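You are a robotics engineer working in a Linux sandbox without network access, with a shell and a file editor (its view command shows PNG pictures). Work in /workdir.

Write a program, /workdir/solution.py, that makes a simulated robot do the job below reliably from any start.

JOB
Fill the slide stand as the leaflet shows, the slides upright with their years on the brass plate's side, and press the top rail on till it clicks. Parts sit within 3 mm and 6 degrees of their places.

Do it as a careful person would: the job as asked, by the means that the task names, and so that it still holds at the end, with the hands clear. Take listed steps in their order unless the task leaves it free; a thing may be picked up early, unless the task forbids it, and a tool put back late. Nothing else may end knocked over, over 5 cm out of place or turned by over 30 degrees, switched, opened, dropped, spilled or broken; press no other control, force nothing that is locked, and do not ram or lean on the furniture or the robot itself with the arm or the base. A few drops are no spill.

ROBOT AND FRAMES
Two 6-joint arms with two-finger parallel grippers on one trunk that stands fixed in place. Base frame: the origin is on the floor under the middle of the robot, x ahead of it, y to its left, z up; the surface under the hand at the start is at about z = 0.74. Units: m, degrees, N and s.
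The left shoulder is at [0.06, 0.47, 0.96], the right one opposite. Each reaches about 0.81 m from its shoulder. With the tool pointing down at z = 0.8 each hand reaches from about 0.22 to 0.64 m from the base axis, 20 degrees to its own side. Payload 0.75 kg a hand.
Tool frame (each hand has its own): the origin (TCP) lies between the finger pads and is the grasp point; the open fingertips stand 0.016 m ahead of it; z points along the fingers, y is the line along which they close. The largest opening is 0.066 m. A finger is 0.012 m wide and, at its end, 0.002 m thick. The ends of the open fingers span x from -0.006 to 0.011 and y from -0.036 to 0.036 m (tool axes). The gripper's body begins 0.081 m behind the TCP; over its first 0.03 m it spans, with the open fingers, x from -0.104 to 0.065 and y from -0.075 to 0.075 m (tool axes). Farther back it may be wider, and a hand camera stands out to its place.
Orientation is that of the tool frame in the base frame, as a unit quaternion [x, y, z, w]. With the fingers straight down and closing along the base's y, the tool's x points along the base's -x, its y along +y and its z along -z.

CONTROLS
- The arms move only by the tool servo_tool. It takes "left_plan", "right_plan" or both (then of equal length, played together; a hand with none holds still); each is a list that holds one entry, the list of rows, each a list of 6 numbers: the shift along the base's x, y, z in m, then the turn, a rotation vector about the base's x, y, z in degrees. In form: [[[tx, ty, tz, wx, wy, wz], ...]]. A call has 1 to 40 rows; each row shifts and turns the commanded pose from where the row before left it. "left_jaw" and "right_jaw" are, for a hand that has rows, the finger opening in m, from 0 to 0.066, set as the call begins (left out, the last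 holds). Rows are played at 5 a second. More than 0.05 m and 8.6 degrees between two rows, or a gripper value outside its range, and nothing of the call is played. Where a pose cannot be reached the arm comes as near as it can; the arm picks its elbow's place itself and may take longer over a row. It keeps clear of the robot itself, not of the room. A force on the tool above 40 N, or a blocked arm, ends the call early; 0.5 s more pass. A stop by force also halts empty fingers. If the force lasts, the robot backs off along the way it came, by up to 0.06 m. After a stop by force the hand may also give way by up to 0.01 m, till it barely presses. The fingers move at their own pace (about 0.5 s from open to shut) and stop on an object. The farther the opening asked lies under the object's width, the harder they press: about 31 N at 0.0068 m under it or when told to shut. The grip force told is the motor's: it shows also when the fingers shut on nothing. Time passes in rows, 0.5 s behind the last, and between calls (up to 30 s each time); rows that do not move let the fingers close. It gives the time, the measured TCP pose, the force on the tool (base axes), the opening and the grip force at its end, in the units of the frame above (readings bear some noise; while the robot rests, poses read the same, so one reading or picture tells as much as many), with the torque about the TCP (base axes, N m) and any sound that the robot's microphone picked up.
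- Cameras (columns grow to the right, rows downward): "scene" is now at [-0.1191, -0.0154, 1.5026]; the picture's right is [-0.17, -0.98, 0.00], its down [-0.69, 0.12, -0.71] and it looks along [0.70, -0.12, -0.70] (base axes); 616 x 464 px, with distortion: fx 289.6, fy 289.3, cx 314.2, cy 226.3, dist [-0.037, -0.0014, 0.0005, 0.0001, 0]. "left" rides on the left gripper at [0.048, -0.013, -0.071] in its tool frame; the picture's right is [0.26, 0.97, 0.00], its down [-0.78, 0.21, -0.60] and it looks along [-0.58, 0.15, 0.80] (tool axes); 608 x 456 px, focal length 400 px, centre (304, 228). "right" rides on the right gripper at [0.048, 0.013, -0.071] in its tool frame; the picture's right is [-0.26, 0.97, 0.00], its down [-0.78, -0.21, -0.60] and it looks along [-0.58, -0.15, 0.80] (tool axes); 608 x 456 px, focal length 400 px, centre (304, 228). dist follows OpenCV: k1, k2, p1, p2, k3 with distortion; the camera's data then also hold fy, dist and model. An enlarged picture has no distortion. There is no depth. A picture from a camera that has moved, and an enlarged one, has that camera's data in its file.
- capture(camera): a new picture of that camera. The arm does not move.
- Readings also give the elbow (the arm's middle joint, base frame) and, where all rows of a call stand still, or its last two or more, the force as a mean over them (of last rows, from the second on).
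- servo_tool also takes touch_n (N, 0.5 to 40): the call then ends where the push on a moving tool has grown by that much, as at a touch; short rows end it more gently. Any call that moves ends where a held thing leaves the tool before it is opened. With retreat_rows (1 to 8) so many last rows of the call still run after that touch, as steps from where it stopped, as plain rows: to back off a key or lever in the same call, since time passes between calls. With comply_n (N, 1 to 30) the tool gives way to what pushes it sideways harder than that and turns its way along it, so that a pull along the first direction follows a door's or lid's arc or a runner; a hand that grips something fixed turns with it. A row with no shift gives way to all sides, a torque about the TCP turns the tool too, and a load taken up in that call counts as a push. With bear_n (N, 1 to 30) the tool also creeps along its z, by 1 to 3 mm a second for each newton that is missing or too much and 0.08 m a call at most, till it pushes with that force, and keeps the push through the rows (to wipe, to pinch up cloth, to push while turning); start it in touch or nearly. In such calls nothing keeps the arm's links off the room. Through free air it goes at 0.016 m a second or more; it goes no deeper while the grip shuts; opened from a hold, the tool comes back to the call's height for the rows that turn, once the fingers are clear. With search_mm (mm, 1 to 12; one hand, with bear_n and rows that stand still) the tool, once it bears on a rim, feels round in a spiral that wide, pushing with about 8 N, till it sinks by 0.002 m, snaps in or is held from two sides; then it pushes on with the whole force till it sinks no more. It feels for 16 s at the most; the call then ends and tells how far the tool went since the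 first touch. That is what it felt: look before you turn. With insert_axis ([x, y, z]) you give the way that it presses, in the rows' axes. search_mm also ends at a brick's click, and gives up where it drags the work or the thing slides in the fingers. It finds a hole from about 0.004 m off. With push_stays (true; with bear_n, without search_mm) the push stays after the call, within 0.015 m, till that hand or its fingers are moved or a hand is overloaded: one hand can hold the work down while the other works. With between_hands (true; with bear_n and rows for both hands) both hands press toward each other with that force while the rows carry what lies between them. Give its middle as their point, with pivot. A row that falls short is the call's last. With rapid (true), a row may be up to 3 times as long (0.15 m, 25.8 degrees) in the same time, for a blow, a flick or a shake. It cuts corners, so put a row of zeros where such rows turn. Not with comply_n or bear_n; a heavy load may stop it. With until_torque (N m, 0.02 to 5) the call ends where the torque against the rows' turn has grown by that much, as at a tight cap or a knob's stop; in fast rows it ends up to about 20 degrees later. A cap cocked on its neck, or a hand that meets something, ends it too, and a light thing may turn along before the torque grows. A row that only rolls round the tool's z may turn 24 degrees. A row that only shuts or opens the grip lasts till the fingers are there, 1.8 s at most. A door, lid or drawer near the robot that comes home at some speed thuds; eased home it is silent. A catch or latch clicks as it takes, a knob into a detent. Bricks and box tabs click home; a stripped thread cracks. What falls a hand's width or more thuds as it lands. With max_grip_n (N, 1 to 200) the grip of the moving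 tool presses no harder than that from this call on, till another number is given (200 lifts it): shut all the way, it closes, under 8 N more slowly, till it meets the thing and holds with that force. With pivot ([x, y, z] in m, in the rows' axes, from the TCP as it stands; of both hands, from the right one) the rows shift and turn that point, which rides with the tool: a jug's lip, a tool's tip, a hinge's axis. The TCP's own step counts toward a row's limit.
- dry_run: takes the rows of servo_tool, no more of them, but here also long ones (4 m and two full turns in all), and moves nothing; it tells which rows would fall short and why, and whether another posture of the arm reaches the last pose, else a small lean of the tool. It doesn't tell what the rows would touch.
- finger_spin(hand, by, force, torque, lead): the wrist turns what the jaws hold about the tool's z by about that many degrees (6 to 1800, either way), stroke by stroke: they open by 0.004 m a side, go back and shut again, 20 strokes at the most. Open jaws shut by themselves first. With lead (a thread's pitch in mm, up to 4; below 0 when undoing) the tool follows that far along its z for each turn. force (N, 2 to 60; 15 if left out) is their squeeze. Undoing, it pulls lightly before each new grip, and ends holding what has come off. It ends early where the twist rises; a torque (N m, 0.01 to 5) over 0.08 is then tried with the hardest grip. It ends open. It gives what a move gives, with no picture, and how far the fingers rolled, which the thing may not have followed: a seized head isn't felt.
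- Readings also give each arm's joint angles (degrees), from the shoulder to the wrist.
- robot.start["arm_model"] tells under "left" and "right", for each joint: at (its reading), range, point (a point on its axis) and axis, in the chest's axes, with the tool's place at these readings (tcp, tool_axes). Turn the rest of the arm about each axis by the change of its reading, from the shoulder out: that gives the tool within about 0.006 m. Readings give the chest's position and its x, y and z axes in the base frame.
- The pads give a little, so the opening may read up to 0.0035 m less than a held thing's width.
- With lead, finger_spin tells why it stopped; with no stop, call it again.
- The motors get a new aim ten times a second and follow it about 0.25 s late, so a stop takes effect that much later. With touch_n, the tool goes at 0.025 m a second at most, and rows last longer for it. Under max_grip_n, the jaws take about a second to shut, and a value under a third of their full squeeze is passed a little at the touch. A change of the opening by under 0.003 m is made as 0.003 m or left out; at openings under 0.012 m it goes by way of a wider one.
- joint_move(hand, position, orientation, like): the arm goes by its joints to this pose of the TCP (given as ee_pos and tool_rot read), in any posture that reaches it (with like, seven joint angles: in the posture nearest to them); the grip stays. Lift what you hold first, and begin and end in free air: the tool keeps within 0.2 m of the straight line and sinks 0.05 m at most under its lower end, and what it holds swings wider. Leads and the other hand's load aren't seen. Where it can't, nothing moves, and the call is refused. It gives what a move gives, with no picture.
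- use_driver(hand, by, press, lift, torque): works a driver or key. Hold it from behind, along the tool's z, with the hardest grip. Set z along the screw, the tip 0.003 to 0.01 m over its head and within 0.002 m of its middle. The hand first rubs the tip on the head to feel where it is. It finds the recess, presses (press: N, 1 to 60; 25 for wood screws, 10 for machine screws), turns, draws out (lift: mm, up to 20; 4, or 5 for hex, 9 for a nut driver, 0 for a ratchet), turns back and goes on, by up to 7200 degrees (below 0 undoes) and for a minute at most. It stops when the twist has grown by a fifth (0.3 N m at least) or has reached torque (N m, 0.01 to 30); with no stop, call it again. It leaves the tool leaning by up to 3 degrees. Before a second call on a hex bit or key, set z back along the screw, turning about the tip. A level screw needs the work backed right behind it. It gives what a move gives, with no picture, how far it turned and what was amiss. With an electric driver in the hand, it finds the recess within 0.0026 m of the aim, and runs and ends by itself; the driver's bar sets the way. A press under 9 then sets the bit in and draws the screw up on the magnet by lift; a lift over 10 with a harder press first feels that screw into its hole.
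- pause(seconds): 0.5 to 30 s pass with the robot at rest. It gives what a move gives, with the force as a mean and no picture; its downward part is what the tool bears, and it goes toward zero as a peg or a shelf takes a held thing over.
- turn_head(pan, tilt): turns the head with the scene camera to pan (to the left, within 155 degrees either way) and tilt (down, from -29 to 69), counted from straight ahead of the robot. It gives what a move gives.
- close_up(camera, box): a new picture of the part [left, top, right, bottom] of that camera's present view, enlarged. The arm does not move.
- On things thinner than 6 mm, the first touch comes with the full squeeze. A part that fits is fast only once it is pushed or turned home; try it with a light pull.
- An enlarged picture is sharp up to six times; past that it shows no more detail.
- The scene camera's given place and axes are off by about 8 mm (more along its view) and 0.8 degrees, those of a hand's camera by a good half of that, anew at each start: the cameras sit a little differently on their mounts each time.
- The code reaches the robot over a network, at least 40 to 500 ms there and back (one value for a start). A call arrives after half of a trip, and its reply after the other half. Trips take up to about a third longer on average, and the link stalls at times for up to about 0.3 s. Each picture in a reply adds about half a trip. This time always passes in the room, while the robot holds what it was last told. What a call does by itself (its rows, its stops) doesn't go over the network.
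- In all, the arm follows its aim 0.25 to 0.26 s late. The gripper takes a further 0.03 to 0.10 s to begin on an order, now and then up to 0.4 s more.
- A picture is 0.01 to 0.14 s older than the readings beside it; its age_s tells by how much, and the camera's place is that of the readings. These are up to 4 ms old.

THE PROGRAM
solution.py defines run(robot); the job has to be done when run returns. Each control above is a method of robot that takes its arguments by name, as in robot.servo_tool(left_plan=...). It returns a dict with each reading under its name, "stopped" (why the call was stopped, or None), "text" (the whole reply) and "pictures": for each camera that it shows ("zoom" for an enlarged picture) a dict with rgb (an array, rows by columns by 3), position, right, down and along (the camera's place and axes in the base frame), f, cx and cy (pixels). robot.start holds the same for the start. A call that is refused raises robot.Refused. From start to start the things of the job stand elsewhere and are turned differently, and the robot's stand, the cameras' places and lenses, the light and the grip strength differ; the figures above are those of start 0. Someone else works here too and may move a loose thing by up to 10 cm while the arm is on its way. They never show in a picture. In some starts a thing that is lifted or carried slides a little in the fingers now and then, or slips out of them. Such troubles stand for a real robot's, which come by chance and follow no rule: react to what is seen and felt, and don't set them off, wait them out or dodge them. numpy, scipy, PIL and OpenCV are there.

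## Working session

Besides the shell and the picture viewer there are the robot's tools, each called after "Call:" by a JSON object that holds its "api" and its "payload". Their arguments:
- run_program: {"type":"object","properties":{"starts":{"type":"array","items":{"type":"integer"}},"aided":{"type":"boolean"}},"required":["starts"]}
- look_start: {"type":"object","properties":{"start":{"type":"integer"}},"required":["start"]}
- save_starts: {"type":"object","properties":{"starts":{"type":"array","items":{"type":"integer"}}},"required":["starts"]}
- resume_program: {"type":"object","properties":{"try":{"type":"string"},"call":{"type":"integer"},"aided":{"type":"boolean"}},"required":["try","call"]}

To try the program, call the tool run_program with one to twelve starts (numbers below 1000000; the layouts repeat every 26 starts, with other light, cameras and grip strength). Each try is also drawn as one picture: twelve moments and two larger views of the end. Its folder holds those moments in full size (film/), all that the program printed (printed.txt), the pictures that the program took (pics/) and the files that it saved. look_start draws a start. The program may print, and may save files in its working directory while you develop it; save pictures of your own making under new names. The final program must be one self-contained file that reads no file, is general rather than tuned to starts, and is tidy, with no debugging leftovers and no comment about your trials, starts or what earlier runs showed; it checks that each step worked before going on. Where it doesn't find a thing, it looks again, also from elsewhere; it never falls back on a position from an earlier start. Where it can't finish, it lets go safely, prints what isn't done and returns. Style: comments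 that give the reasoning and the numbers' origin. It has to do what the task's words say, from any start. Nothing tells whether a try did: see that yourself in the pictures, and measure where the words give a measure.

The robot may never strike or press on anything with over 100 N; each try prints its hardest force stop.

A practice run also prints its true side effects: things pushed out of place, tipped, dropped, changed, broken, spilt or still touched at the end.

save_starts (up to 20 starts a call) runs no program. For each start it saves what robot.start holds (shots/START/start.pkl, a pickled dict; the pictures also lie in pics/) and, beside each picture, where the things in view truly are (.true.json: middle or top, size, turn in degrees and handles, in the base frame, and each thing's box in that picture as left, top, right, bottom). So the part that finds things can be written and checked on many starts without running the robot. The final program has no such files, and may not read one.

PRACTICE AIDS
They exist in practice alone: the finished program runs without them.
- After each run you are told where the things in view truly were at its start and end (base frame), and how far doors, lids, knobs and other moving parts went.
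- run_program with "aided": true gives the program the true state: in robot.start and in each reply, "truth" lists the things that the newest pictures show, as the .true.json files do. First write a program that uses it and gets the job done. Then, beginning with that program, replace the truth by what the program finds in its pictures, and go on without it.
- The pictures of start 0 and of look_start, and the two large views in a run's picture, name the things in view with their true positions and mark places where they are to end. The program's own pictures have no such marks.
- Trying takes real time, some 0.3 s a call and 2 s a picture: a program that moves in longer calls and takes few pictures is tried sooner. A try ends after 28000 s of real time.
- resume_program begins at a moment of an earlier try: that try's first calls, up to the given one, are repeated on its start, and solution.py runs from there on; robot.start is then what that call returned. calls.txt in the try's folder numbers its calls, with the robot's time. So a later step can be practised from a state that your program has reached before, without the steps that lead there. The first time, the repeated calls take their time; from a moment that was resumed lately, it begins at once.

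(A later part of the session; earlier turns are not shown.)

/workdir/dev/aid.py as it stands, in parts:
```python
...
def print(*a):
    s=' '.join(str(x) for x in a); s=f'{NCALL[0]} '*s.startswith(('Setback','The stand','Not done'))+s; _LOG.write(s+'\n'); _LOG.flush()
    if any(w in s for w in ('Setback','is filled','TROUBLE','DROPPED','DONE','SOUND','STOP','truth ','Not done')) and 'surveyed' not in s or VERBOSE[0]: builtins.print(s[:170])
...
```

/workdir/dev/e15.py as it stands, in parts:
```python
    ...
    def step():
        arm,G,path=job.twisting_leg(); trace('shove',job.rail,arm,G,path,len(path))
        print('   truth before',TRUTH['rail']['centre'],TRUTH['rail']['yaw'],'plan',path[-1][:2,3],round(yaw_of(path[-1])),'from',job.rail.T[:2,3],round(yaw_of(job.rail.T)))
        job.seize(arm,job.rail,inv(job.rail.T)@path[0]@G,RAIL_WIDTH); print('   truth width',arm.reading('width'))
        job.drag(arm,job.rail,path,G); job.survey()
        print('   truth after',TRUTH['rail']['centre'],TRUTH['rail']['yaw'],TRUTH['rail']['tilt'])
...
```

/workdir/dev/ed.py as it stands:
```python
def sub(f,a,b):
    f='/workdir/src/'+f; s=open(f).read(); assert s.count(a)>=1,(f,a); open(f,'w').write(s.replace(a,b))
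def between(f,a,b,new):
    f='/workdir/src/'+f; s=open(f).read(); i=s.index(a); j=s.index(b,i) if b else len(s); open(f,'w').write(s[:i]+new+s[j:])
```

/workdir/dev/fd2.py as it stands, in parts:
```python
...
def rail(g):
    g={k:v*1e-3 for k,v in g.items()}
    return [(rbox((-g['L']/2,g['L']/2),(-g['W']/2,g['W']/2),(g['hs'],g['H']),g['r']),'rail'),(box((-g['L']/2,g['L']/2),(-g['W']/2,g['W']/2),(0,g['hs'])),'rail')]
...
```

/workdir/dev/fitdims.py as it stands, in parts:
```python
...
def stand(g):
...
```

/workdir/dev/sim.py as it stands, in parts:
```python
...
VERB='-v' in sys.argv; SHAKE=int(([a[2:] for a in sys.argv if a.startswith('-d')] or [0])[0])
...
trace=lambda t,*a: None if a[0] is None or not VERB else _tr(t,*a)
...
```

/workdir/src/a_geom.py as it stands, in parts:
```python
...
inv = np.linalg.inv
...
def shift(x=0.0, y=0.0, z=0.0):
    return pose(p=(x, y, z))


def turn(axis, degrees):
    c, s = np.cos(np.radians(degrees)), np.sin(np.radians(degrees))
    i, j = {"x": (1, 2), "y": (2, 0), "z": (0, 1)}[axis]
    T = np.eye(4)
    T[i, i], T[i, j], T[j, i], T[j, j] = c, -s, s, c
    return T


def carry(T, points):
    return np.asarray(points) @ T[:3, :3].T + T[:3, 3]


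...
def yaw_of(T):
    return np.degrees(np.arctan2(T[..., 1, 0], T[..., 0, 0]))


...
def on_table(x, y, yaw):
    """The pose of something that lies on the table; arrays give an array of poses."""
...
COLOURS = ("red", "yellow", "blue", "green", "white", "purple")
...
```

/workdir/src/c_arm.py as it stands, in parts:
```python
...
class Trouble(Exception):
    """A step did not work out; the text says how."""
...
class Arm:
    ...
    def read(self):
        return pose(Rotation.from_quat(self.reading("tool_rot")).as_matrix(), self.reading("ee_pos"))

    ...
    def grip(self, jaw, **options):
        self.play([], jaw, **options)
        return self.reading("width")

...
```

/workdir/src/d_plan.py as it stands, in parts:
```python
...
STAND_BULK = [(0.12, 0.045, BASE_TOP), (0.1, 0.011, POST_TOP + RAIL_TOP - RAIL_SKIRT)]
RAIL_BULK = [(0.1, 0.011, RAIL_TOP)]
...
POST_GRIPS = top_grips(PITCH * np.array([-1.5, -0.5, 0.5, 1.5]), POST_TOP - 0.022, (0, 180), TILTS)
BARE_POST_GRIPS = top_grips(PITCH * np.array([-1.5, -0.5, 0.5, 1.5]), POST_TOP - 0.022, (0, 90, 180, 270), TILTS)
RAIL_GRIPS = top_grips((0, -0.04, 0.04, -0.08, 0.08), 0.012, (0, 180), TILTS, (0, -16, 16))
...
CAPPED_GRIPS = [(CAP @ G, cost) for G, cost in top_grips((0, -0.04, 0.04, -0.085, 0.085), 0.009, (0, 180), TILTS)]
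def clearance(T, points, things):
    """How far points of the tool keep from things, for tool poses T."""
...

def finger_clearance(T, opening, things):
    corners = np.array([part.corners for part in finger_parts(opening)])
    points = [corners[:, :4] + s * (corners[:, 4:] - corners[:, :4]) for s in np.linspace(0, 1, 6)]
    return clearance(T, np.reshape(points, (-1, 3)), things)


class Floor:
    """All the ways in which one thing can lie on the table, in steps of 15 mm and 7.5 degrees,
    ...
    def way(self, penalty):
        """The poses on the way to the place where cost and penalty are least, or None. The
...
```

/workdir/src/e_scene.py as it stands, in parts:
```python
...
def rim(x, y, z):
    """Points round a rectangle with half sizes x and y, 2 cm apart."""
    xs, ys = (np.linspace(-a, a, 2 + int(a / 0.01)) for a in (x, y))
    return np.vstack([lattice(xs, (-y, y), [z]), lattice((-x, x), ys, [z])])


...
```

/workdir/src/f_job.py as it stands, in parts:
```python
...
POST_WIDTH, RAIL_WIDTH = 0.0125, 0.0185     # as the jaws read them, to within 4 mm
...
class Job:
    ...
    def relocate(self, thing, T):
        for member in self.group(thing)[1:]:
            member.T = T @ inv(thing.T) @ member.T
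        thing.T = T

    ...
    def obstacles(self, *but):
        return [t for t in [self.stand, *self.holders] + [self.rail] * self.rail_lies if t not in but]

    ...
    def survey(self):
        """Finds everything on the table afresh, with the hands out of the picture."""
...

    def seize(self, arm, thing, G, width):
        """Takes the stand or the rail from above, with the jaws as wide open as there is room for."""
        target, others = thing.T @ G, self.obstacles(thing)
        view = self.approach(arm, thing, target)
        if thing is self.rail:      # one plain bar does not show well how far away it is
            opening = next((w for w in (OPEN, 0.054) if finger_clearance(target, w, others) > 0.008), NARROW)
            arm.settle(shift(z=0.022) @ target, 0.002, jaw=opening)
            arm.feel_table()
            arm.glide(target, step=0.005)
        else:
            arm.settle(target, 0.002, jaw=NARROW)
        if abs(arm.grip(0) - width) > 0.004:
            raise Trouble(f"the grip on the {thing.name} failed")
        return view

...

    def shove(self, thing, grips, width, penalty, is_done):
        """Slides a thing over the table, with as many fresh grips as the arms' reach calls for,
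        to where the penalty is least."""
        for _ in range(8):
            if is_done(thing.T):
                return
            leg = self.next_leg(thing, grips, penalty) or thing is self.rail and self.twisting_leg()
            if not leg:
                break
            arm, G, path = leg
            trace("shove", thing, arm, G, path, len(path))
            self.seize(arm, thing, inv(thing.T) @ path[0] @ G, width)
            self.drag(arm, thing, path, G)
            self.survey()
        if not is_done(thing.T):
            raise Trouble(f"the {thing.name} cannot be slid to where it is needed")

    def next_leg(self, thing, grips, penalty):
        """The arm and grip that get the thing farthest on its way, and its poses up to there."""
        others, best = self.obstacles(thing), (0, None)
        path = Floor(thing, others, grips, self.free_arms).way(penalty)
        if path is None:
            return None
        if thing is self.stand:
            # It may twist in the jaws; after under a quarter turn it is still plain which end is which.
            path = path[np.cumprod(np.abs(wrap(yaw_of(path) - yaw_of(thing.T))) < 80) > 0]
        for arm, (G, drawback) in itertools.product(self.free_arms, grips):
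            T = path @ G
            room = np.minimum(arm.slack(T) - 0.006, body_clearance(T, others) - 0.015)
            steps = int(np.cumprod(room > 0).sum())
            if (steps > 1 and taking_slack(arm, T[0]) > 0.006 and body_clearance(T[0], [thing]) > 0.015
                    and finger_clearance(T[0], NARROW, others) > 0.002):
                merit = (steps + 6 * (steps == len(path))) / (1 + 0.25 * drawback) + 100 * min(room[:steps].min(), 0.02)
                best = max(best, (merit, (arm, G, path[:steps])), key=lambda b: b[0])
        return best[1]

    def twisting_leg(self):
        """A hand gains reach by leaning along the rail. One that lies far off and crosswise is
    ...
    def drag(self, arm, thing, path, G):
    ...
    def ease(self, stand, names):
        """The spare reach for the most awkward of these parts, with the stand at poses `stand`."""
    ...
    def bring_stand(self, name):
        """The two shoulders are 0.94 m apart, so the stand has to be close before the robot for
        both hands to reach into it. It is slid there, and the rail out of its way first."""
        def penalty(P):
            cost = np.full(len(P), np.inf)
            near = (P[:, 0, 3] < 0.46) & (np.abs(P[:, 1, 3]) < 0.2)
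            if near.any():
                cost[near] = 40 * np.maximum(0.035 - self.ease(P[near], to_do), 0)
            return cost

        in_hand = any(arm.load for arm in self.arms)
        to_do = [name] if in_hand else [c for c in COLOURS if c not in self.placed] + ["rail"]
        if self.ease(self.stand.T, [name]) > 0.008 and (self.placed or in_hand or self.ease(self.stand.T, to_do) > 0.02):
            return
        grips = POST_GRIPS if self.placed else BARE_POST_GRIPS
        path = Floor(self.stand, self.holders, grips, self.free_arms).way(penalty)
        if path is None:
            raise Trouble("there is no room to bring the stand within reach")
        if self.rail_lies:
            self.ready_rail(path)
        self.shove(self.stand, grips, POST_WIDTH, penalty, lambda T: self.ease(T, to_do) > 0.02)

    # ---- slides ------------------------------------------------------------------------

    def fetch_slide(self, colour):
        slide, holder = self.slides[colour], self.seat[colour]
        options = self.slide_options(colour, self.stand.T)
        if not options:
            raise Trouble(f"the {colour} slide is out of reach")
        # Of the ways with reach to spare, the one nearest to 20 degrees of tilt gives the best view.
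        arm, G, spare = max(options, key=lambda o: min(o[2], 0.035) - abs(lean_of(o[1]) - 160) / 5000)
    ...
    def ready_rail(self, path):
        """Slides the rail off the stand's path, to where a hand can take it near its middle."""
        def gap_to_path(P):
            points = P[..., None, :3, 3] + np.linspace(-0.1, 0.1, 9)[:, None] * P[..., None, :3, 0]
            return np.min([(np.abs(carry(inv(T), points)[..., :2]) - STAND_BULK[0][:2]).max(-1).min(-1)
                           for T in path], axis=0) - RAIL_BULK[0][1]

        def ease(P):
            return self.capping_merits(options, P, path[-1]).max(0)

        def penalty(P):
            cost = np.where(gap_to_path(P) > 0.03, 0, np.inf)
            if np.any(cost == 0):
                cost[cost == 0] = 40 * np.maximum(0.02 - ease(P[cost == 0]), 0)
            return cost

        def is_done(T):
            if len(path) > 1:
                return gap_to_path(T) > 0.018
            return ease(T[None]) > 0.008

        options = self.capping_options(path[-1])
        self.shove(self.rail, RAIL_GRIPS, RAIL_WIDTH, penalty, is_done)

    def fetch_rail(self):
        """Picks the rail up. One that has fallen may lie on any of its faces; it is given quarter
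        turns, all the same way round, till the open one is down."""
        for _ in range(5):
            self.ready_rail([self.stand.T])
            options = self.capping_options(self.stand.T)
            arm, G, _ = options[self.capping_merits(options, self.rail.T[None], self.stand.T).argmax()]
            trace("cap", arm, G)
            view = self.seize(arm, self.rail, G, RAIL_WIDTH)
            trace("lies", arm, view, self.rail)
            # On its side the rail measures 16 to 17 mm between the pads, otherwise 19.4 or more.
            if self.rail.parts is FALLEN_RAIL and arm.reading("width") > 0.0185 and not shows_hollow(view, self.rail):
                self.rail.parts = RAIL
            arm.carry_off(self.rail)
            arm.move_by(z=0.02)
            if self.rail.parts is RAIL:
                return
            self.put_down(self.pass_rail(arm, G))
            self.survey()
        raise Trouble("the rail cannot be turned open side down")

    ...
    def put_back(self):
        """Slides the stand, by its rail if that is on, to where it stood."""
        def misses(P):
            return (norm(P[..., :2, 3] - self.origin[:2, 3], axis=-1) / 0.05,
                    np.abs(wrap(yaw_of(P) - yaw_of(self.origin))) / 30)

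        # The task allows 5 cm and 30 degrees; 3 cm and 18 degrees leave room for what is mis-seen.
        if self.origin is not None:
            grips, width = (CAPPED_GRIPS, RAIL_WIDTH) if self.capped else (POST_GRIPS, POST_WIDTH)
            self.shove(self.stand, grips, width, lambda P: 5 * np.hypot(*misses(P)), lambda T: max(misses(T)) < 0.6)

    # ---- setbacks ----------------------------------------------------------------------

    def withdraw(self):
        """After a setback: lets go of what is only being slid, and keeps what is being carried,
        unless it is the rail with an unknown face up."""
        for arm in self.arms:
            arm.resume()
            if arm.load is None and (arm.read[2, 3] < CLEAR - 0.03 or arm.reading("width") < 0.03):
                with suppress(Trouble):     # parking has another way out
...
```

```bash
cd /workdir; cat dev/sim.py dev/aid.py dev/e8.py dev/build.py dev/ed.py; cat dev/layouts.py | head -30
```

```text
"""Kinematic stand-in: checks the planning of all layouts without the simulator."""
import sys,os
os.environ['OMP_NUM_THREADS']=os.environ['OPENBLAS_NUM_THREADS']='1'
exec(open('dv.py').read())
VERB='-v' in sys.argv; SHAKE=int(([a[2:] for a in sys.argv if a.startswith('-d')] or [0])[0])
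_print=print
exec(open('aid.py').read().replace("Link.call=call","").replace("open('log.txt','w')","open('/dev/null','w')")); print=_print
class R:
    def __init__(s,n): s.start=start(n); s.n=n
class Good:
    share=1; d=np.zeros(6); motion=np.eye(4)
    def good(s,*a): return True
def fake(job):
    L=job.link; L.now=dict(L.now)
    def setp(a,T): L.now[a.side+'_ee_pos']=T[:3,3]; L.now[a.side+'_tool_rot']=Rotation.from_matrix(T[:3,:3]).as_quat()
    def play(a,readings,jaw=None,touching=False,**o):
        NCALL[0]+=1
        for T in readings:
            U=tool_pose(a.side,joints(a.side,T)); job.worst=max(job.worst,norm(gap(U,T)[:3]) if T[2,3]<0.93 else 0)
        if readings: setp(a,U); a.aim=a.read
        if jaw is not None: L.now[a.side+'_width']=jaw
    Arm.play=play; Arm.look=lambda a:None; Arm.feel_table=lambda a:None; Arm.press=lambda a,f:True
    Arm.grip=lambda a,j:SIDE if j>0.04 else 0.0163
    Job.sight=lambda *a,**k:None; Arm.feel_down=lambda a:None
    Job.survey=lambda s:[a.park() for a in s.arms]
    def drag(s,arm,thing,path,G):
        if thing is s.stand and s.origin is None: s.origin=thing.T
        job.legs.append(thing.name[0]+str(len(path))); arm.play(list(path@G)); s.relocate(thing,path[-1]); s.let_go(arm)
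    Job.drag=drag; Job.sits=lambda *a:True
    Job.sight_slide=lambda s,arm,target,*a:gap(inv(target)@arm.true@arm.held,np.eye(4))
    def sight_rail(s,w):
        point=carry(s.stand.T@CAP,[0,0,0]); side=90*np.sign(SHOULDER[w.side][1]); arm=s.other(w)
        poses, room = s.vantages(w, point, side + np.arange(-70, 71, 10), (0.37, 0.4, 0.34), (24, 32, 18))
        a, b = max(((a, a + apart) for apart in range(3, 8) for a in range(15 - apart)),key=lambda ends: (room[ends[0]:ends[1] + 1].min(), ends[1] - ends[0], -abs(sum(ends) - 14)))
        P=poses[[a,b,(a+b)//2]]
        way=np.array(swing(w.side,w.home,P[2])+swing(w.side,P[2],P[0])+swing(w.side,P[2],P[1])); job.legs.append(f'({a},{b}) way {hand_clearance(way,arm.true).min():.3f}')
        job.note=f'cap {arm.side[0]} lean {180-lean_of(arm.true):.0f} slack {slack(arm.side,arm.true):.3f} watcher {[round(float(w.slack(p)),3) for p in P]} apart {hand_clearance(np.array(P),arm.true).min():.3f} sep {abs(wrap(yaw_of(P[0])-yaw_of(P[1]))):.0f}'
        s.rail.T=arm.true@arm.held
        return gap(inv(same_way(s.stand.T@CAP,s.rail.T))@s.rail.T,np.eye(4))
    Job.sight_rail=sight_rail
fit_near=lambda *a:Good(); year_contrast=lambda *a:1.; colour_match=lambda *a:1.
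_tr=trace
trace=lambda t,*a: None if a[0] is None or not VERB else _tr(t,*a)
def one(n):
    t0=time.time(); job=Job(R(n)); job.worst=0; job.legs=[]; job.note=''; fake(job); job.survey()
    for k,(c,y) in layout(n).items(): TRUTH[k]=dict(centre=c,yaw=y)
    job.link.call=lambda *a,**k:None
    true_survey(job)
    if SHAKE:
        rng=np.random.default_rng(n+100*SHAKE); th=job.rail if SHAKE>=50 else job.stand
        for _ in range(200):
            a=rng.uniform(0,7); T=shift(*rng.uniform(.05,.1)*np.array([np.cos(a),np.sin(a)]))@th.T
            pts=carry(T,rim(*th.bulk[0][:2],0.005))
            if clearance(np.eye(4),pts,job.obstacles(th))>0.01 and pts[:,0].min()>0.2 and pts[:,0].max()<0.74: th.T=T; break
    where=f'stand {job.stand.T[:2,3].round(3)} {yaw_of(job.stand.T):.0f} rail {job.rail.T[:2,3].round(3)} {yaw_of(job.rail.T):.0f}'
    home=job.stand.T
    try:
        for c in COLOURS: job.fill(c)
        w=job.stand.T; job.cap(); job.legs.append('|'); job.put_back()
        return f"{n} ok {' '.join(job.legs)} {w[:2,3].round(2)} {yaw_of(w):.0f} clip {job.worst:.3f} {job.note} {time.time()-t0:.0f}s"
    except Trouble as e: return f'{n} TROUBLE {e} {[l for l in job.legs if l[0]!="("]} {where} now {job.stand.T[:2,3].round(3)} {yaw_of(job.stand.T):.0f}'
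if __name__=='__main__':
    import multiprocessing as mp
    with mp.Pool(os.cpu_count()) as p:
        for r in p.imap(one,[int(a) for a in sys.argv[1:] if a.isdigit()] or range(26)): print(r)
import pickle, time
np.set_printoptions(precision=4,suppress=True,linewidth=170)
def mmdeg(d): return np.r_[d[:3]*1e3,np.degrees(d[3:])].round(1)
TRUTH={}
def take_truth(r):
    for t in r.get('truth') or []:
        n=t['name']
        if 'framed' in n: n=n.split()[0]
        elif n=='slide stand': n='stand'
        elif n=='top rail': n='rail'
        else: continue
        TRUTH[n]=t
_call=Link.call
NCALL=[0]
def call(self,control,**a):
    r=_call(self,control,**a); take_truth(r); NCALL[0]+=1
    with open('texts.txt','a') as f: f.write(f'--- {NCALL[0]} {control} '+str({k:(len(v[0]) if k.endswith('plan') else v) for k,v in a.items()})+'\n'+r['text']+'\n')
    if control not in('capture','close_up'):
        t=r['text'].lower()
        for w in ('thud','click','sound','crack','heard'):
            if w in t: print('   SOUND',NCALL[0],[l for l in t.split('\n') if w in l][0][:200]); break
        if r['stopped']: print('   STOP',NCALL[0],r['stopped'][:200])
    return r
Link.call=call
NOV=[0]
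def overlay(v,things,others=(),tag=''):
    im=(255*(v.rgb/255.)**(1/1.3)).astype(np.uint8)[...,::-1].copy()
    P,N,S=outline(v,things,others,step=3.0); U=v.project(P)
    for u in U[v.shows(U)].round().astype(int): im[u[1],u[0]]=(0,255,0)
    cv2.putText(im,f'{NOV[0]} c{NCALL[0]} {tag}',(4,16),0,0.5,(0,0,255),1)
    cv2.imwrite(f'ov_{NOV[0]:03d}.png',im); NOV[0]+=1
def true_survey(job):
    job.link.call('capture',camera='scene'); T=TRUTH
    job.stand.T=on_table(*T['stand']['centre'][:2],T['stand']['yaw'])
    job.rail.T=on_table(*T['rail']['centre'][:2],T['rail']['yaw'])
    job.holders=[]; job.seat={}
    for h,cs in (('left',('blue','purple','yellow')),('right',('white','red','green'))):
        p=(np.array(T[cs[2]]['centre'])+(np.array(T[cs[0]]['centre'])+T[cs[1]]['centre'])/2)/2
        H=Thing('holder',HOLDER,on_table(*p[:2],T[cs[0]]['yaw']),HOLDER_BULK); job.holders.append(H)
        for c,S in zip(cs,SEATS): job.slides[c].T=H.T@S; job.seat[c]=H
def trace(tag,*a):
    if tag in ('lies','passing'): return
    if isinstance(a[0],View):
        v,f=a[:2]; moved=[Thing(t.name,t.parts,f.motion@t.T) for t in f.things]
        print(f'{NCALL[0]:3d} ov{NOV[0]} {tag} {f.things[0].name} {f.share:.2f}/{f.points}',mmdeg(f.d)); overlay(v,moved,f.others,tag)
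    elif tag=='surveyed':
        j=a[0]; print(f'{NCALL[0]:3d} surveyed',*[f'{t.name} {t.T[:2,3].round(3)} {yaw_of(t.T):.0f}' for t in j.obstacles()],'| truth',*[f"{n} {np.round(TRUTH[n]['centre'][:2],3)} {TRUTH[n]['yaw']:.0f}" for n in ('stand','rail') if n in TRUTH])
    elif tag=='shove':
        th,arm,G,path,steps=a; print(f'{NCALL[0]:3d} shove',th.name,arm.side,'x',G[0,3].round(3),'z-axis',G[:3,2].round(2),'y-axis',G[:3,1].round(2),f'{steps}/{len(path)}',path[0][:2,3],round(yaw_of(path[0])),'->',path[steps-1][:2,3],round(yaw_of(path[steps-1])))
    else:
        print(f'{NCALL[0]:3d}',tag,*[x.side if isinstance(x,Arm) else mmdeg(x) if np.shape(x)==(6,) else (x[:3,3].round(3),x[:3,2].round(2)) if np.shape(x)==(4,4) else np.round(x,3) if isinstance(x,float) else x for x in a])
def show(a,tag=''):
    print(NCALL[0],tag,'t',a.link.now['time_s'],'true',a.true[:3,3],'read-cmd',mmdeg(gap(a.read,a.command)),'F',a.reading('force'),'w',a.reading('width'),a.reading('finger_force'))
def tr(link,*names):
    link.call('capture',camera='scene')
    for n in names: t=TRUTH[n]; print('   truth',n,t['centre'],t['yaw'],t.get('tilt'))


def save_state(job,name):
    st=dict(stand=job.stand.T,rail=job.rail.T,origin=job.origin,holders=[h.T for h in job.holders],placed=job.placed,capped=job.capped,
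        seat={c:job.holders.index(h) for c,h in job.seat.items()},slides={c:s.T for c,s in job.slides.items()},
        head=job.head.cast,level=job.head.level,
        arms=[{**{k:v for k,v in a.__dict__.items() if k not in('link','load')},'load':a.load and a.load.name} for a in job.arms],ncall=NCALL[0])
    pickle.dump(st,open(name,'wb'))
def load_state(robot,name):
    st=pickle.load(open(name,'rb')); job=Job.__new__(Job); link=Link(robot)
    _init=Arm.__init__; Arm.__init__=lambda a,l,s:a.__dict__.update(link=l,side=s); Job.__init__(job,robot); Arm.__init__=_init
    job.stand.T=st['stand']; job.rail.T=st.get('rail'); job.origin=st['origin']; job.placed=st.get('placed',list(COLOURS)); job.capped=st.get('capped',False)
    job.holders=[Thing('holder',HOLDER,T,HOLDER_BULK) for T in st['holders']]
    job.seat={c:job.holders[i] for c,i in st.get('seat',{}).items()}
    for c in COLOURS: job.slides[c].T=st['slides'][c] if 'slides' in st else job.stand.T@SLOT[c]
    for a,d in zip(job.arms,st['arms']):
        a.__dict__.update(d); n=d.get('load','rail' if a.side==st.get('side') else None); a.load=n and {**job.slides,'rail':job.rail}[n]
    NCALL[0]=st.get('ncall',0); job.plate_found=True; job.in_doubt=False
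    job.head=Lookout(job.link); job.head.cast=st['head']; job.head.level=st['level']; job.head.levelled=True; job.head.full.T=st['level']@job.head.full.T
    return job


import builtins
_LOG=open('log.txt','w')
def print(*a):
    s=' '.join(str(x) for x in a); s=f'{NCALL[0]} '*s.startswith(('Setback','The stand','Not done'))+s; _LOG.write(s+'\n'); _LOG.flush()
    if any(w in s for w in ('Setback','is filled','TROUBLE','DROPPED','DONE','SOUND','STOP','truth ','Not done')) and 'surveyed' not in s or VERBOSE[0]: builtins.print(s[:170])
VERBOSE=[False]
_persist=Job.persist
def persist(job,*a,**k):
    r=_persist(job,*a,**k)
    if job.holders: save_state(job,f'state_{NCALL[0]}.pkl')
    return r
Job.persist=persist
_run=run
def run(robot):
    take_truth(robot.start); _run(robot); print('DONE calls',NCALL[0],'cpu',round(time.process_time()))
import sys,glob
fs=sorted(glob.glob('/workdir/src/[a-z]_*.py'))
if len(sys.argv)>1 and sys.argv[1].startswith('upto='): fs=[f for f in fs if f.split('/')[-1][0]<=sys.argv[1][5]]; sys.argv.pop(1)
open('/workdir/solution.py','w').write(''.join(open(f).read() for f in fs)+''.join('\n\n'+open('/workdir/dev/'+a).read() for a in sys.argv[1:]))
def sub(f,a,b):
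    f='/workdir/src/'+f; s=open(f).read(); assert s.count(a)>=1,(f,a); open(f,'w').write(s.replace(a,b))
def between(f,a,b,new):
    f='/workdir/src/'+f; s=open(f).read(); i=s.index(a); j=s.index(b,i) if b else len(s); open(f,'w').write(s[:i]+new+s[j:])
import json, numpy as np
def layout(s):
    T={}
    for c in ['scene','left','right']:
        for t in json.load(open(f'/workdir/shots/{s%26}/pics/000_{c}.true.json'))['things']:
            n=t['name']
            if 'framed' in n: n=n.split()[0]
            elif n=='slide stand': n='stand'
            elif n=='top rail': n='rail'
            else: continue
            T[n]=(np.array(t['centre']),t['yaw'])
    for h,(a,b,c) in dict(HL=('yellow','blue','purple'),HR=('green','white','red')).items():
        p=(T[a][0]+(T[b][0]+T[c][0])/2)/2; p[2]=0.749
        T[h]=(p,T[a][1])
    return T
```

```bash
cd /workdir; ls runs | tail -14; grep -n -E "Setback|surveyed|shove|Not done" runs/034_start125/log.txt | cut -c1-260 | head -30; cat dev/dv.py
```

```text
033_start137
033_start138
034_start125
034_start133
034_start134
034_start138
034_start140
034_start141
034_start142
034_start143
034_start144
034_start145
034_start146
034_start147
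7: 13 surveyed stand [ 0.415 -0.003] -6 holder [0.529 0.247] -63 holder [ 0.584 -0.265] -125 rail [0.619 0.026] 106 | truth stand [ 0.401 -0.015] -7 rail [0.601 0.012] 106
8: 13 shove stand right x -0.027 z-axis [ 0.  0. -1.] y-axis [0. 1. 0.] 5/5 [ 0.4147 -0.0026] -6 -> [0.3547 0.0424] 16
11:17 Setback: the stand is not where it was.
16: 25 surveyed stand [0.447 0.056] -9 holder [0.529 0.247] -63 holder [ 0.584 -0.265] -125 rail [0.619 0.026] 106 | truth stand [0.431 0.044] -10 rail [0.601 0.012] 106
17:25 Setback: the rail cannot be slid to where it is needed.
22: 30 surveyed stand [0.447 0.056] -9 holder [0.529 0.247] -63 holder [ 0.584 -0.265] -125 rail [0.619 0.026] 106 | truth stand [0.431 0.044] -10 rail [0.601 0.012] 106
23:30 Setback: the rail cannot be slid to where it is needed.
28: 35 surveyed stand [0.447 0.056] -9 holder [0.529 0.247] -63 holder [ 0.584 -0.265] -125 rail [0.619 0.026] 106 | truth stand [0.431 0.044] -10 rail [0.601 0.012] 106
29:35 Setback: the rail cannot be slid to where it is needed.
34: 40 surveyed stand [0.447 0.056] -9 holder [0.529 0.247] -63 holder [ 0.584 -0.265] -125 rail [0.619 0.026] 106 | truth stand [0.431 0.044] -10 rail [0.601 0.012] 106
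35:40 Setback: the rail cannot be slid to where it is needed.
40: 45 surveyed stand [0.447 0.056] -9 holder [0.529 0.247] -63 holder [ 0.584 -0.265] -125 rail [0.619 0.026] 106 | truth stand [0.431 0.044] -10 rail [0.601 0.012] 106
41:45 Setback: the rail cannot be slid to where it is needed.
46: 50 surveyed stand [0.447 0.056] -9 holder [0.529 0.247] -63 holder [ 0.584 -0.265] -125 rail [0.619 0.026] 106 | truth stand [0.431 0.044] -10 rail [0.601 0.012] 106
47:50 Not done: the red slide is not in the stand; the yellow slide is not in the stand; the blue slide is not in the stand; the green slide is not in the stand; the white slide is not in the stand; the purple slide is not in the stand; the rail is not on.
import json,glob,pickle,time,sys
for _f in sorted(glob.glob('/workdir/src/[a-y]_*.py')): exec(compile(open(_f).read(),_f,'exec'))
from layouts import layout
np.set_printoptions(precision=4,suppress=True,linewidth=170)
def pic(f):
    p=json.load(open(f.replace('.png','.json'))); p['rgb']=cv2.imread(f)[...,::-1].copy(); return p
def rp(run,i): return pic(glob.glob(f'/workdir/runs/{run}*/pics/{i:03d}_*.png')[0])
def start(s): return pickle.load(open(f'/workdir/shots/{s}/start.pkl','rb'))
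def mmdeg(d): return np.r_[d[:3]*1e3,np.degrees(d[3:])].round(2)
def overlay(v,things,others=(),gain=1.3):
    im=(255*(v.rgb/255.)**(1/gain)).astype(np.uint8)[...,::-1].copy()
    P,N,S=outline(v,things,others,step=3.0); U=v.project(P)
    for u in U[v.shows(U)].round().astype(int): im[u[1],u[0]]=(0,255,0)
    return im[:456,:608]
def grid(ims,c=3,s=1,out='/workdir/pics/s.png'):
    ims=[cv2.resize(i,None,fx=s,fy=s,interpolation=cv2.INTER_AREA) if s!=1 else i for i in ims]
    while len(ims)%c: ims.append(np.zeros_like(ims[0]))
    cv2.imwrite(out,np.vstack([np.hstack(ims[i:i+c]) for i in range(0,len(ims),c)]))
```

```bash
cd /workdir/dev; cat > p.py <<'EOF'
from ed import *
sub('d_plan.py','''def finger_clearance(T, opening, things):''','''def rail_gap(rail, stand):
    """The gap between the rail and the stand's base, for poses that broadcast."""
    points = inv(stand) @ rail @ [np.linspace(-0.1, 0.1, 9), [0] * 9, [0] * 9, [1] * 9]
    return (np.abs(np.swapaxes(points, -1, -2)[..., :2]) - STAND_BULK[0][:2]).max(-1).min(-1) - RAIL_BULK[0][1]


def finger_clearance(T, opening, things):''')
between('f_job.py','    def shove(self','    def next_leg','''    def grips_on(self, thing):
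        """The grips by which the stand or the rail can be slid, and the width between the jaws."""
        if thing is self.rail:
            return RAIL_GRIPS, RAIL_WIDTH
        if self.capped:
            return CAPPED_GRIPS, RAIL_WIDTH
        return POST_GRIPS if self.placed else BARE_POST_GRIPS, POST_WIDTH

    def shove(self, thing, penalty, is_done):
        """Slides a thing over the table, with as many fresh grips as the arms' reach calls for,
        towards where the penalty is least. Returns whether that is done."""
        for _ in range(8):
            if is_done(thing.T):
                return True
            leg = self.next_leg(thing, penalty) or thing is self.rail and self.twisting_leg()
            if not leg:
                break
            arm, G, path = leg
            trace("shove", thing, arm, G, path, len(path))
            self.seize(arm, thing, inv(thing.T) @ path[0] @ G)
            self.drag(arm, thing, path, G)
            self.survey()
        return is_done(thing.T)

''')
sub('f_job.py','''    def next_leg(self, thing, grips, penalty):''','''    def next_leg(self, thing, penalty):''')
sub('f_job.py','''        others, best = self.obstacles(thing), (0, None)
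        path = Floor(thing, others, grips''','''        others, grips, best = self.obstacles(thing), self.grips_on(thing)[0], (0, None)
        path = Floor(thing, others, grips''')
sub('f_job.py','''    def seize(self, arm, thing, G, width):''','''    def seize(self, arm, thing, G):''')
sub('f_job.py','''        if abs(arm.grip(0) - width) > 0.004:''','''        if abs(arm.grip(0) - self.grips_on(thing)[1]) > 0.004:''')
sub('f_job.py','''view = self.seize(arm, self.rail, G, RAIL_WIDTH)''','''view = self.seize(arm, self.rail, G)''')
between('f_job.py','        grips = POST_GRIPS if self.placed else BARE_POST_GRIPS\n','    # ---- slides','''        path = Floor(self.stand, self.holders, self.grips_on(self.stand)[0], self.free_arms).way(penalty)
        if path is None:
            raise Trouble("there is no room to bring the stand within reach")
        if self.rail_lies:
            self.ready_rail(path)
        if not self.shove(self.stand, penalty, lambda T: self.ease(T, to_do) > 0.02):
            raise Trouble("the stand cannot be slid within reach")

''')
between('f_job.py','        def gap_to_path(P):','        def ease(P):','''        def gap_to_path(P):
            return np.min([rail_gap(P, T) for T in path], axis=0)

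''')
sub('f_job.py','''            if len(path) > 1:
                return gap_to_path(T) > 0.018
''','''            if len(path) > 1:       # it may also stay if the stand only moves away from it
                return gap_to_path(T) > min(0.018, rail_gap(T, path[0]) - 0.002)
''')
sub('f_job.py','''        self.shove(self.rail, RAIL_GRIPS, RAIL_WIDTH, penalty, is_done)
''','''        if not self.shove(self.rail, penalty, is_done):
            # For the next attempt, the stand makes room for a hand at the rail.
            self.shove(self.stand, lambda P: 40 * np.maximum(0.08 - rail_gap(self.rail.T, P), 0),
                       lambda T: rail_gap(self.rail.T, T) > 0.06)
            raise Trouble("the rail cannot be slid to where it is needed")
''')
between('f_job.py','        if self.origin is not None:\n            grips, width','    # ---- setbacks','''        if self.origin is not None and not self.shove(self.stand, lambda P: 5 * np.hypot(*misses(P)), lambda T: max(misses(T)) < 0.6):
            raise Trouble("the stand cannot be slid back")

''')
EOF
python3 p.py
python3 - <<'EOF'
s=open('/workdir/dev/sim.py').read()
a=s.index("    if SHAKE:\n"); b=s.index("if __name__")
s=s[:a]+'''    rng=np.random.default_rng(n+100*SHAKE)
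    def shake(th):
        for _ in range(200):
            a=rng.uniform(0,7); T=shift(*rng.uniform(.05,.1)*np.array([np.cos(a),np.sin(a)]))@th.T@turn('z',rng.uniform(-5,5))
            pts=carry(T,rim(*th.bulk[0][:2],0.005))
            if clearance(np.eye(4),pts,job.obstacles(th))>0.003 and pts[:,0].min()>0.2 and pts[:,0].max()<0.74: job.relocate(th,T); break
    if 0<SHAKE<100: shake(job.rail if SHAKE>=50 else job.stand)
    where=lambda:f'stand {job.stand.T[:2,3].round(3)} {yaw_of(job.stand.T):.0f} rail {job.rail.T[:2,3].round(3)} {yaw_of(job.rail.T):.0f}'
    w0=where()
    def persist(step,*a):
        for k in range(4):
            try: return step(*a)
            except Trouble as e:
                job.legs.append('!'); err=e
        raise err
    try:
        for c in COLOURS: persist(job.fill,c)
        if 100<=SHAKE<150:  # the rail lands near the filled stand
            for _ in range(500):
                T=on_table(*(job.stand.T[:2,3]+rng.uniform(-.17,.17,2)),rng.uniform(0,360)); pts=carry(T,rim(0.1,0.011,0.005))
                if clearance(np.eye(4),pts,job.obstacles(job.rail))>0.002 and rail_gap(T,job.stand.T)<0.05 and pts[:,0].min()>0.2: job.rail.T=T; break
            w0=where()
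        if SHAKE>=150: shake(job.rail); w0=where()
        w=job.stand.T; persist(job.cap); job.legs.append('|'); persist(job.put_back)
        if not VERB: return f"{n} ok {' '.join(l for l in job.legs if l[0]!='(')} {time.time()-t0:.0f}s"
        return f"{n} ok {' '.join(job.legs)} {w[:2,3].round(2)} {yaw_of(w):.0f} clip {job.worst:.3f} {job.note} {time.time()-t0:.0f}s"
    except Trouble as e: return f'{n} TROUBLE {e} {" ".join(l for l in job.legs if l[0]!="(")} {w0} now {where()}'
'''+s[b:]
s=s.replace("        for r in p.imap(one,[int(a) for a in sys.argv[1:] if a.isdigit()] or range(26)): print(r)","        R_=p.map(one,[int(a) for a in sys.argv[1:] if a.isdigit()] or range(26),1)\n    print('; '.join(r for r in R_ if 'TROUBLE' not in r)); print('\\n'.join(r for r in R_ if 'TROUBLE' in r))")
open('/workdir/dev/sim.py','w').write(s)
EOF
time python3 sim.py; time python3 sim.py -d1
```

```text
0 ok r10 s11 s11 | s11 s5 s7 6s; 1 ok r5 s13 | s13 5s; 2 ok s11 r4 | s11 4s; 3 ok s11 r4 | s11 4s; 4 ok r9 s12 | s12 4s; 5 ok r6 s14 | s14 5s; 6 ok r4 s14 | s14 4s; 7 ok r7 s11 s7 | s13 s4 5s; 8 ok r6 s14 | s10 s4 5s; 9 ok r5 s11 s8 | s13 s3 4s; 10 ok s13 r5 | s13 5s; 11 ok r10 s11 s3 | s12 6s; 12 ok s6 | s6 3s; 13 ok s7 | s7 2s; 14 ok r6 s13 s11 | s11 s13 7s; 15 ok s15 | s15 3s; 16 ok s7 | s7 3s; 17 ok r2 s14 s4 | s16 6s; 18 ok r11 s11 s5 | s11 s5 6s; 19 ok r9 s11 | s11 3s; 20 ok r4 s13 | s13 4s; 21 ok s5 r3 | s5 3s; 22 ok r8 s13 | s11 s3 4s; 23 ok s11 s5 r3 | s11 s5 6s; 24 ok r5 s9 | s9 4s; 25 ok r3 s7 | s7 3s

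0 ok r8 s11 s13 | s14 s3 s2 s7 5s; 1 ok r7 s17 | s17 5s; 2 ok s14 r3 | s14 3s; 3 ok r3 s6 | s6 6s; 4 ok r7 s15 s2 | s13 s3 4s; 5 ok r6 s10 | s10 6s; 6 ok r4 s17 | s17 2s; 8 ok r7 s19 | s12 s3 s5 4s; 9 ok r5 s13 s9 | s15 s6 4s; 10 ok s14 r5 | s14 4s; 11 ok r8 s11 s10 | s15 s2 s4 4s; 12 ok s10 | s10 3s; 13 ok r3 s11 | s11 4s; 14 ok r6 s11 s10 | s11 s10 5s; 15 ok r3 s14 | s14 5s; 16 ok s13 | s13 3s; 17 ok r2 s18 s4 | s17 s5 5s; 18 ok r10 s11 s8 | s12 s7 6s; 20 ok r9 s14 s3 r8 | s16 8s; 21 ok s9 r3 | s9 4s; 22 ok r8 s14 s3 | s11 s5 5s; 23 ok s11 s5 r3 | s11 s5 6s; 24 ok r7 s13 | s12 4s; 25 ok r4 s12 | s12 3s
7 TROUBLE the stand cannot be slid back r7 s11 s10 | s13 s4 s2 ! ! ! ! stand [ 0.607 -0.015] -111 rail [0.391 0.167] 114 now stand [0.592 0.01 ] -89 rail [0.592 0.01 ] 91
19 TROUBLE the stand cannot be slid back r9 s16 | s13 s2 ! ! ! ! stand [ 0.612 -0.071] -76 rail [ 0.385 -0.135] 72 now stand [ 0.582 -0.086] -83 rail [ 0.582 -0.086] -83
real	1m0.594s
user	1m53.959s
sys	0m1.977s

real	1m0.224s
user	1m55.585s
sys	0m2.218s
```

```bash
cd /workdir; grep -n "def rail_gap\|def grips_on\|def shove\|self.shove(" src/*.py; cd dev; (for d in 2 3 50 51 100 150; do echo "== $d"; python3 sim.py -d$d | tail -n +2; done) 2>&1 | cut -c1-260
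```

```text
src/d_plan.py:65:def rail_gap(rail, stand):
src/f_job.py:241:    def grips_on(self, thing):
src/f_job.py:249:    def shove(self, thing, penalty, is_done):
src/f_job.py:373:        if not self.shove(self.stand, penalty, lambda T: self.ease(T, to_do) > 0.02):
src/f_job.py:517:        if not self.shove(self.rail, penalty, is_done):
src/f_job.py:519:            self.shove(self.stand, lambda P: 40 * np.maximum(0.08 - rail_gap(self.rail.T, P), 0),
src/f_job.py:651:        if self.origin is not None and not self.shove(self.stand, lambda P: 5 * np.hypot(*misses(P)), lambda T: max(misses(T)) < 0.6):
== 2
7 TROUBLE the stand cannot be slid back r7 s11 s11 | s16 s3 ! ! ! ! stand [0.635 0.029] -105 rail [0.391 0.167] 114 now stand [0.59  0.049] -90 rail [0.59  0.049] 90
8 TROUBLE the stand cannot be slid back r5 s19 | s10 s5 s2 ! ! ! ! stand [0.653 0.065] 84 rail [ 0.363 -0.028] -51 now stand [0.593 0.035] 84 rail [0.593 0.035] 84
== 3

== 50

== 51

== 100
12 TROUBLE the rail cannot be slid to where it is needed s6 r2 r2 r2 ! ! ! ! stand [0.304 0.006] 92 rail [0.24  0.104] -89 now stand [0.304 0.006] 92 rail [0.107 0.278] 171
== 150
```

```bash
cd /workdir/dev; cat > p.py <<'EOF'
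from ed import *
sub('f_job.py','''            leg = self.next_leg(thing, penalty) or thing is self.rail and self.twisting_leg()
''','''            leg = self.next_leg(thing, penalty)
            if not leg and thing is self.rail and thing.T[0, 3] > 0.5:
                leg = self.twisting_leg()
''')
EOF
python3 p.py; (for d in 100 101 102 4 5 52; do echo "== $d"; python3 sim.py -d$d | tail -n +2; done) 2>&1 | cut -c1-260; cd ..; python3 dev/build.py aid.py e8.py
```

```text
== 100
12 TROUBLE the rail cannot be slid to where it is needed s6 s6 ! ! ! ! stand [0.304 0.006] 92 rail [0.24  0.104] -89 now stand [0.379 0.006] 85 rail [0.24  0.104] -89
== 101
1 TROUBLE the rail cannot be slid to where it is needed r5 s13 s6 ! ! ! ! stand [0.362 0.054] 17 rail [ 0.236 -0.11 ] 89 now stand [0.377 0.099] -13 rail [ 0.236 -0.11 ] 89
== 102
12 TROUBLE the rail cannot be slid to where it is needed s6 s6 ! ! ! ! stand [0.304 0.006] 92 rail [0.224 0.094] -83 now stand [0.379 0.006] 92 rail [0.224 0.094] -83
== 4

== 5
8 TROUBLE the stand cannot be slid back r7 s18 | s13 s3 ! ! ! ! stand [0.632 0.011] 91 rail [ 0.363 -0.028] -51 now stand [0.587 0.011] 84 rail [0.587 0.011] -96
== 52
2 TROUBLE the rail cannot be slid to where it is needed s11 ! ! ! ! stand [0.428 0.104] -118 rail [ 0.65  -0.065] -77 now stand [0.368 0.104] -43 rail [ 0.65  -0.065] -77
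```

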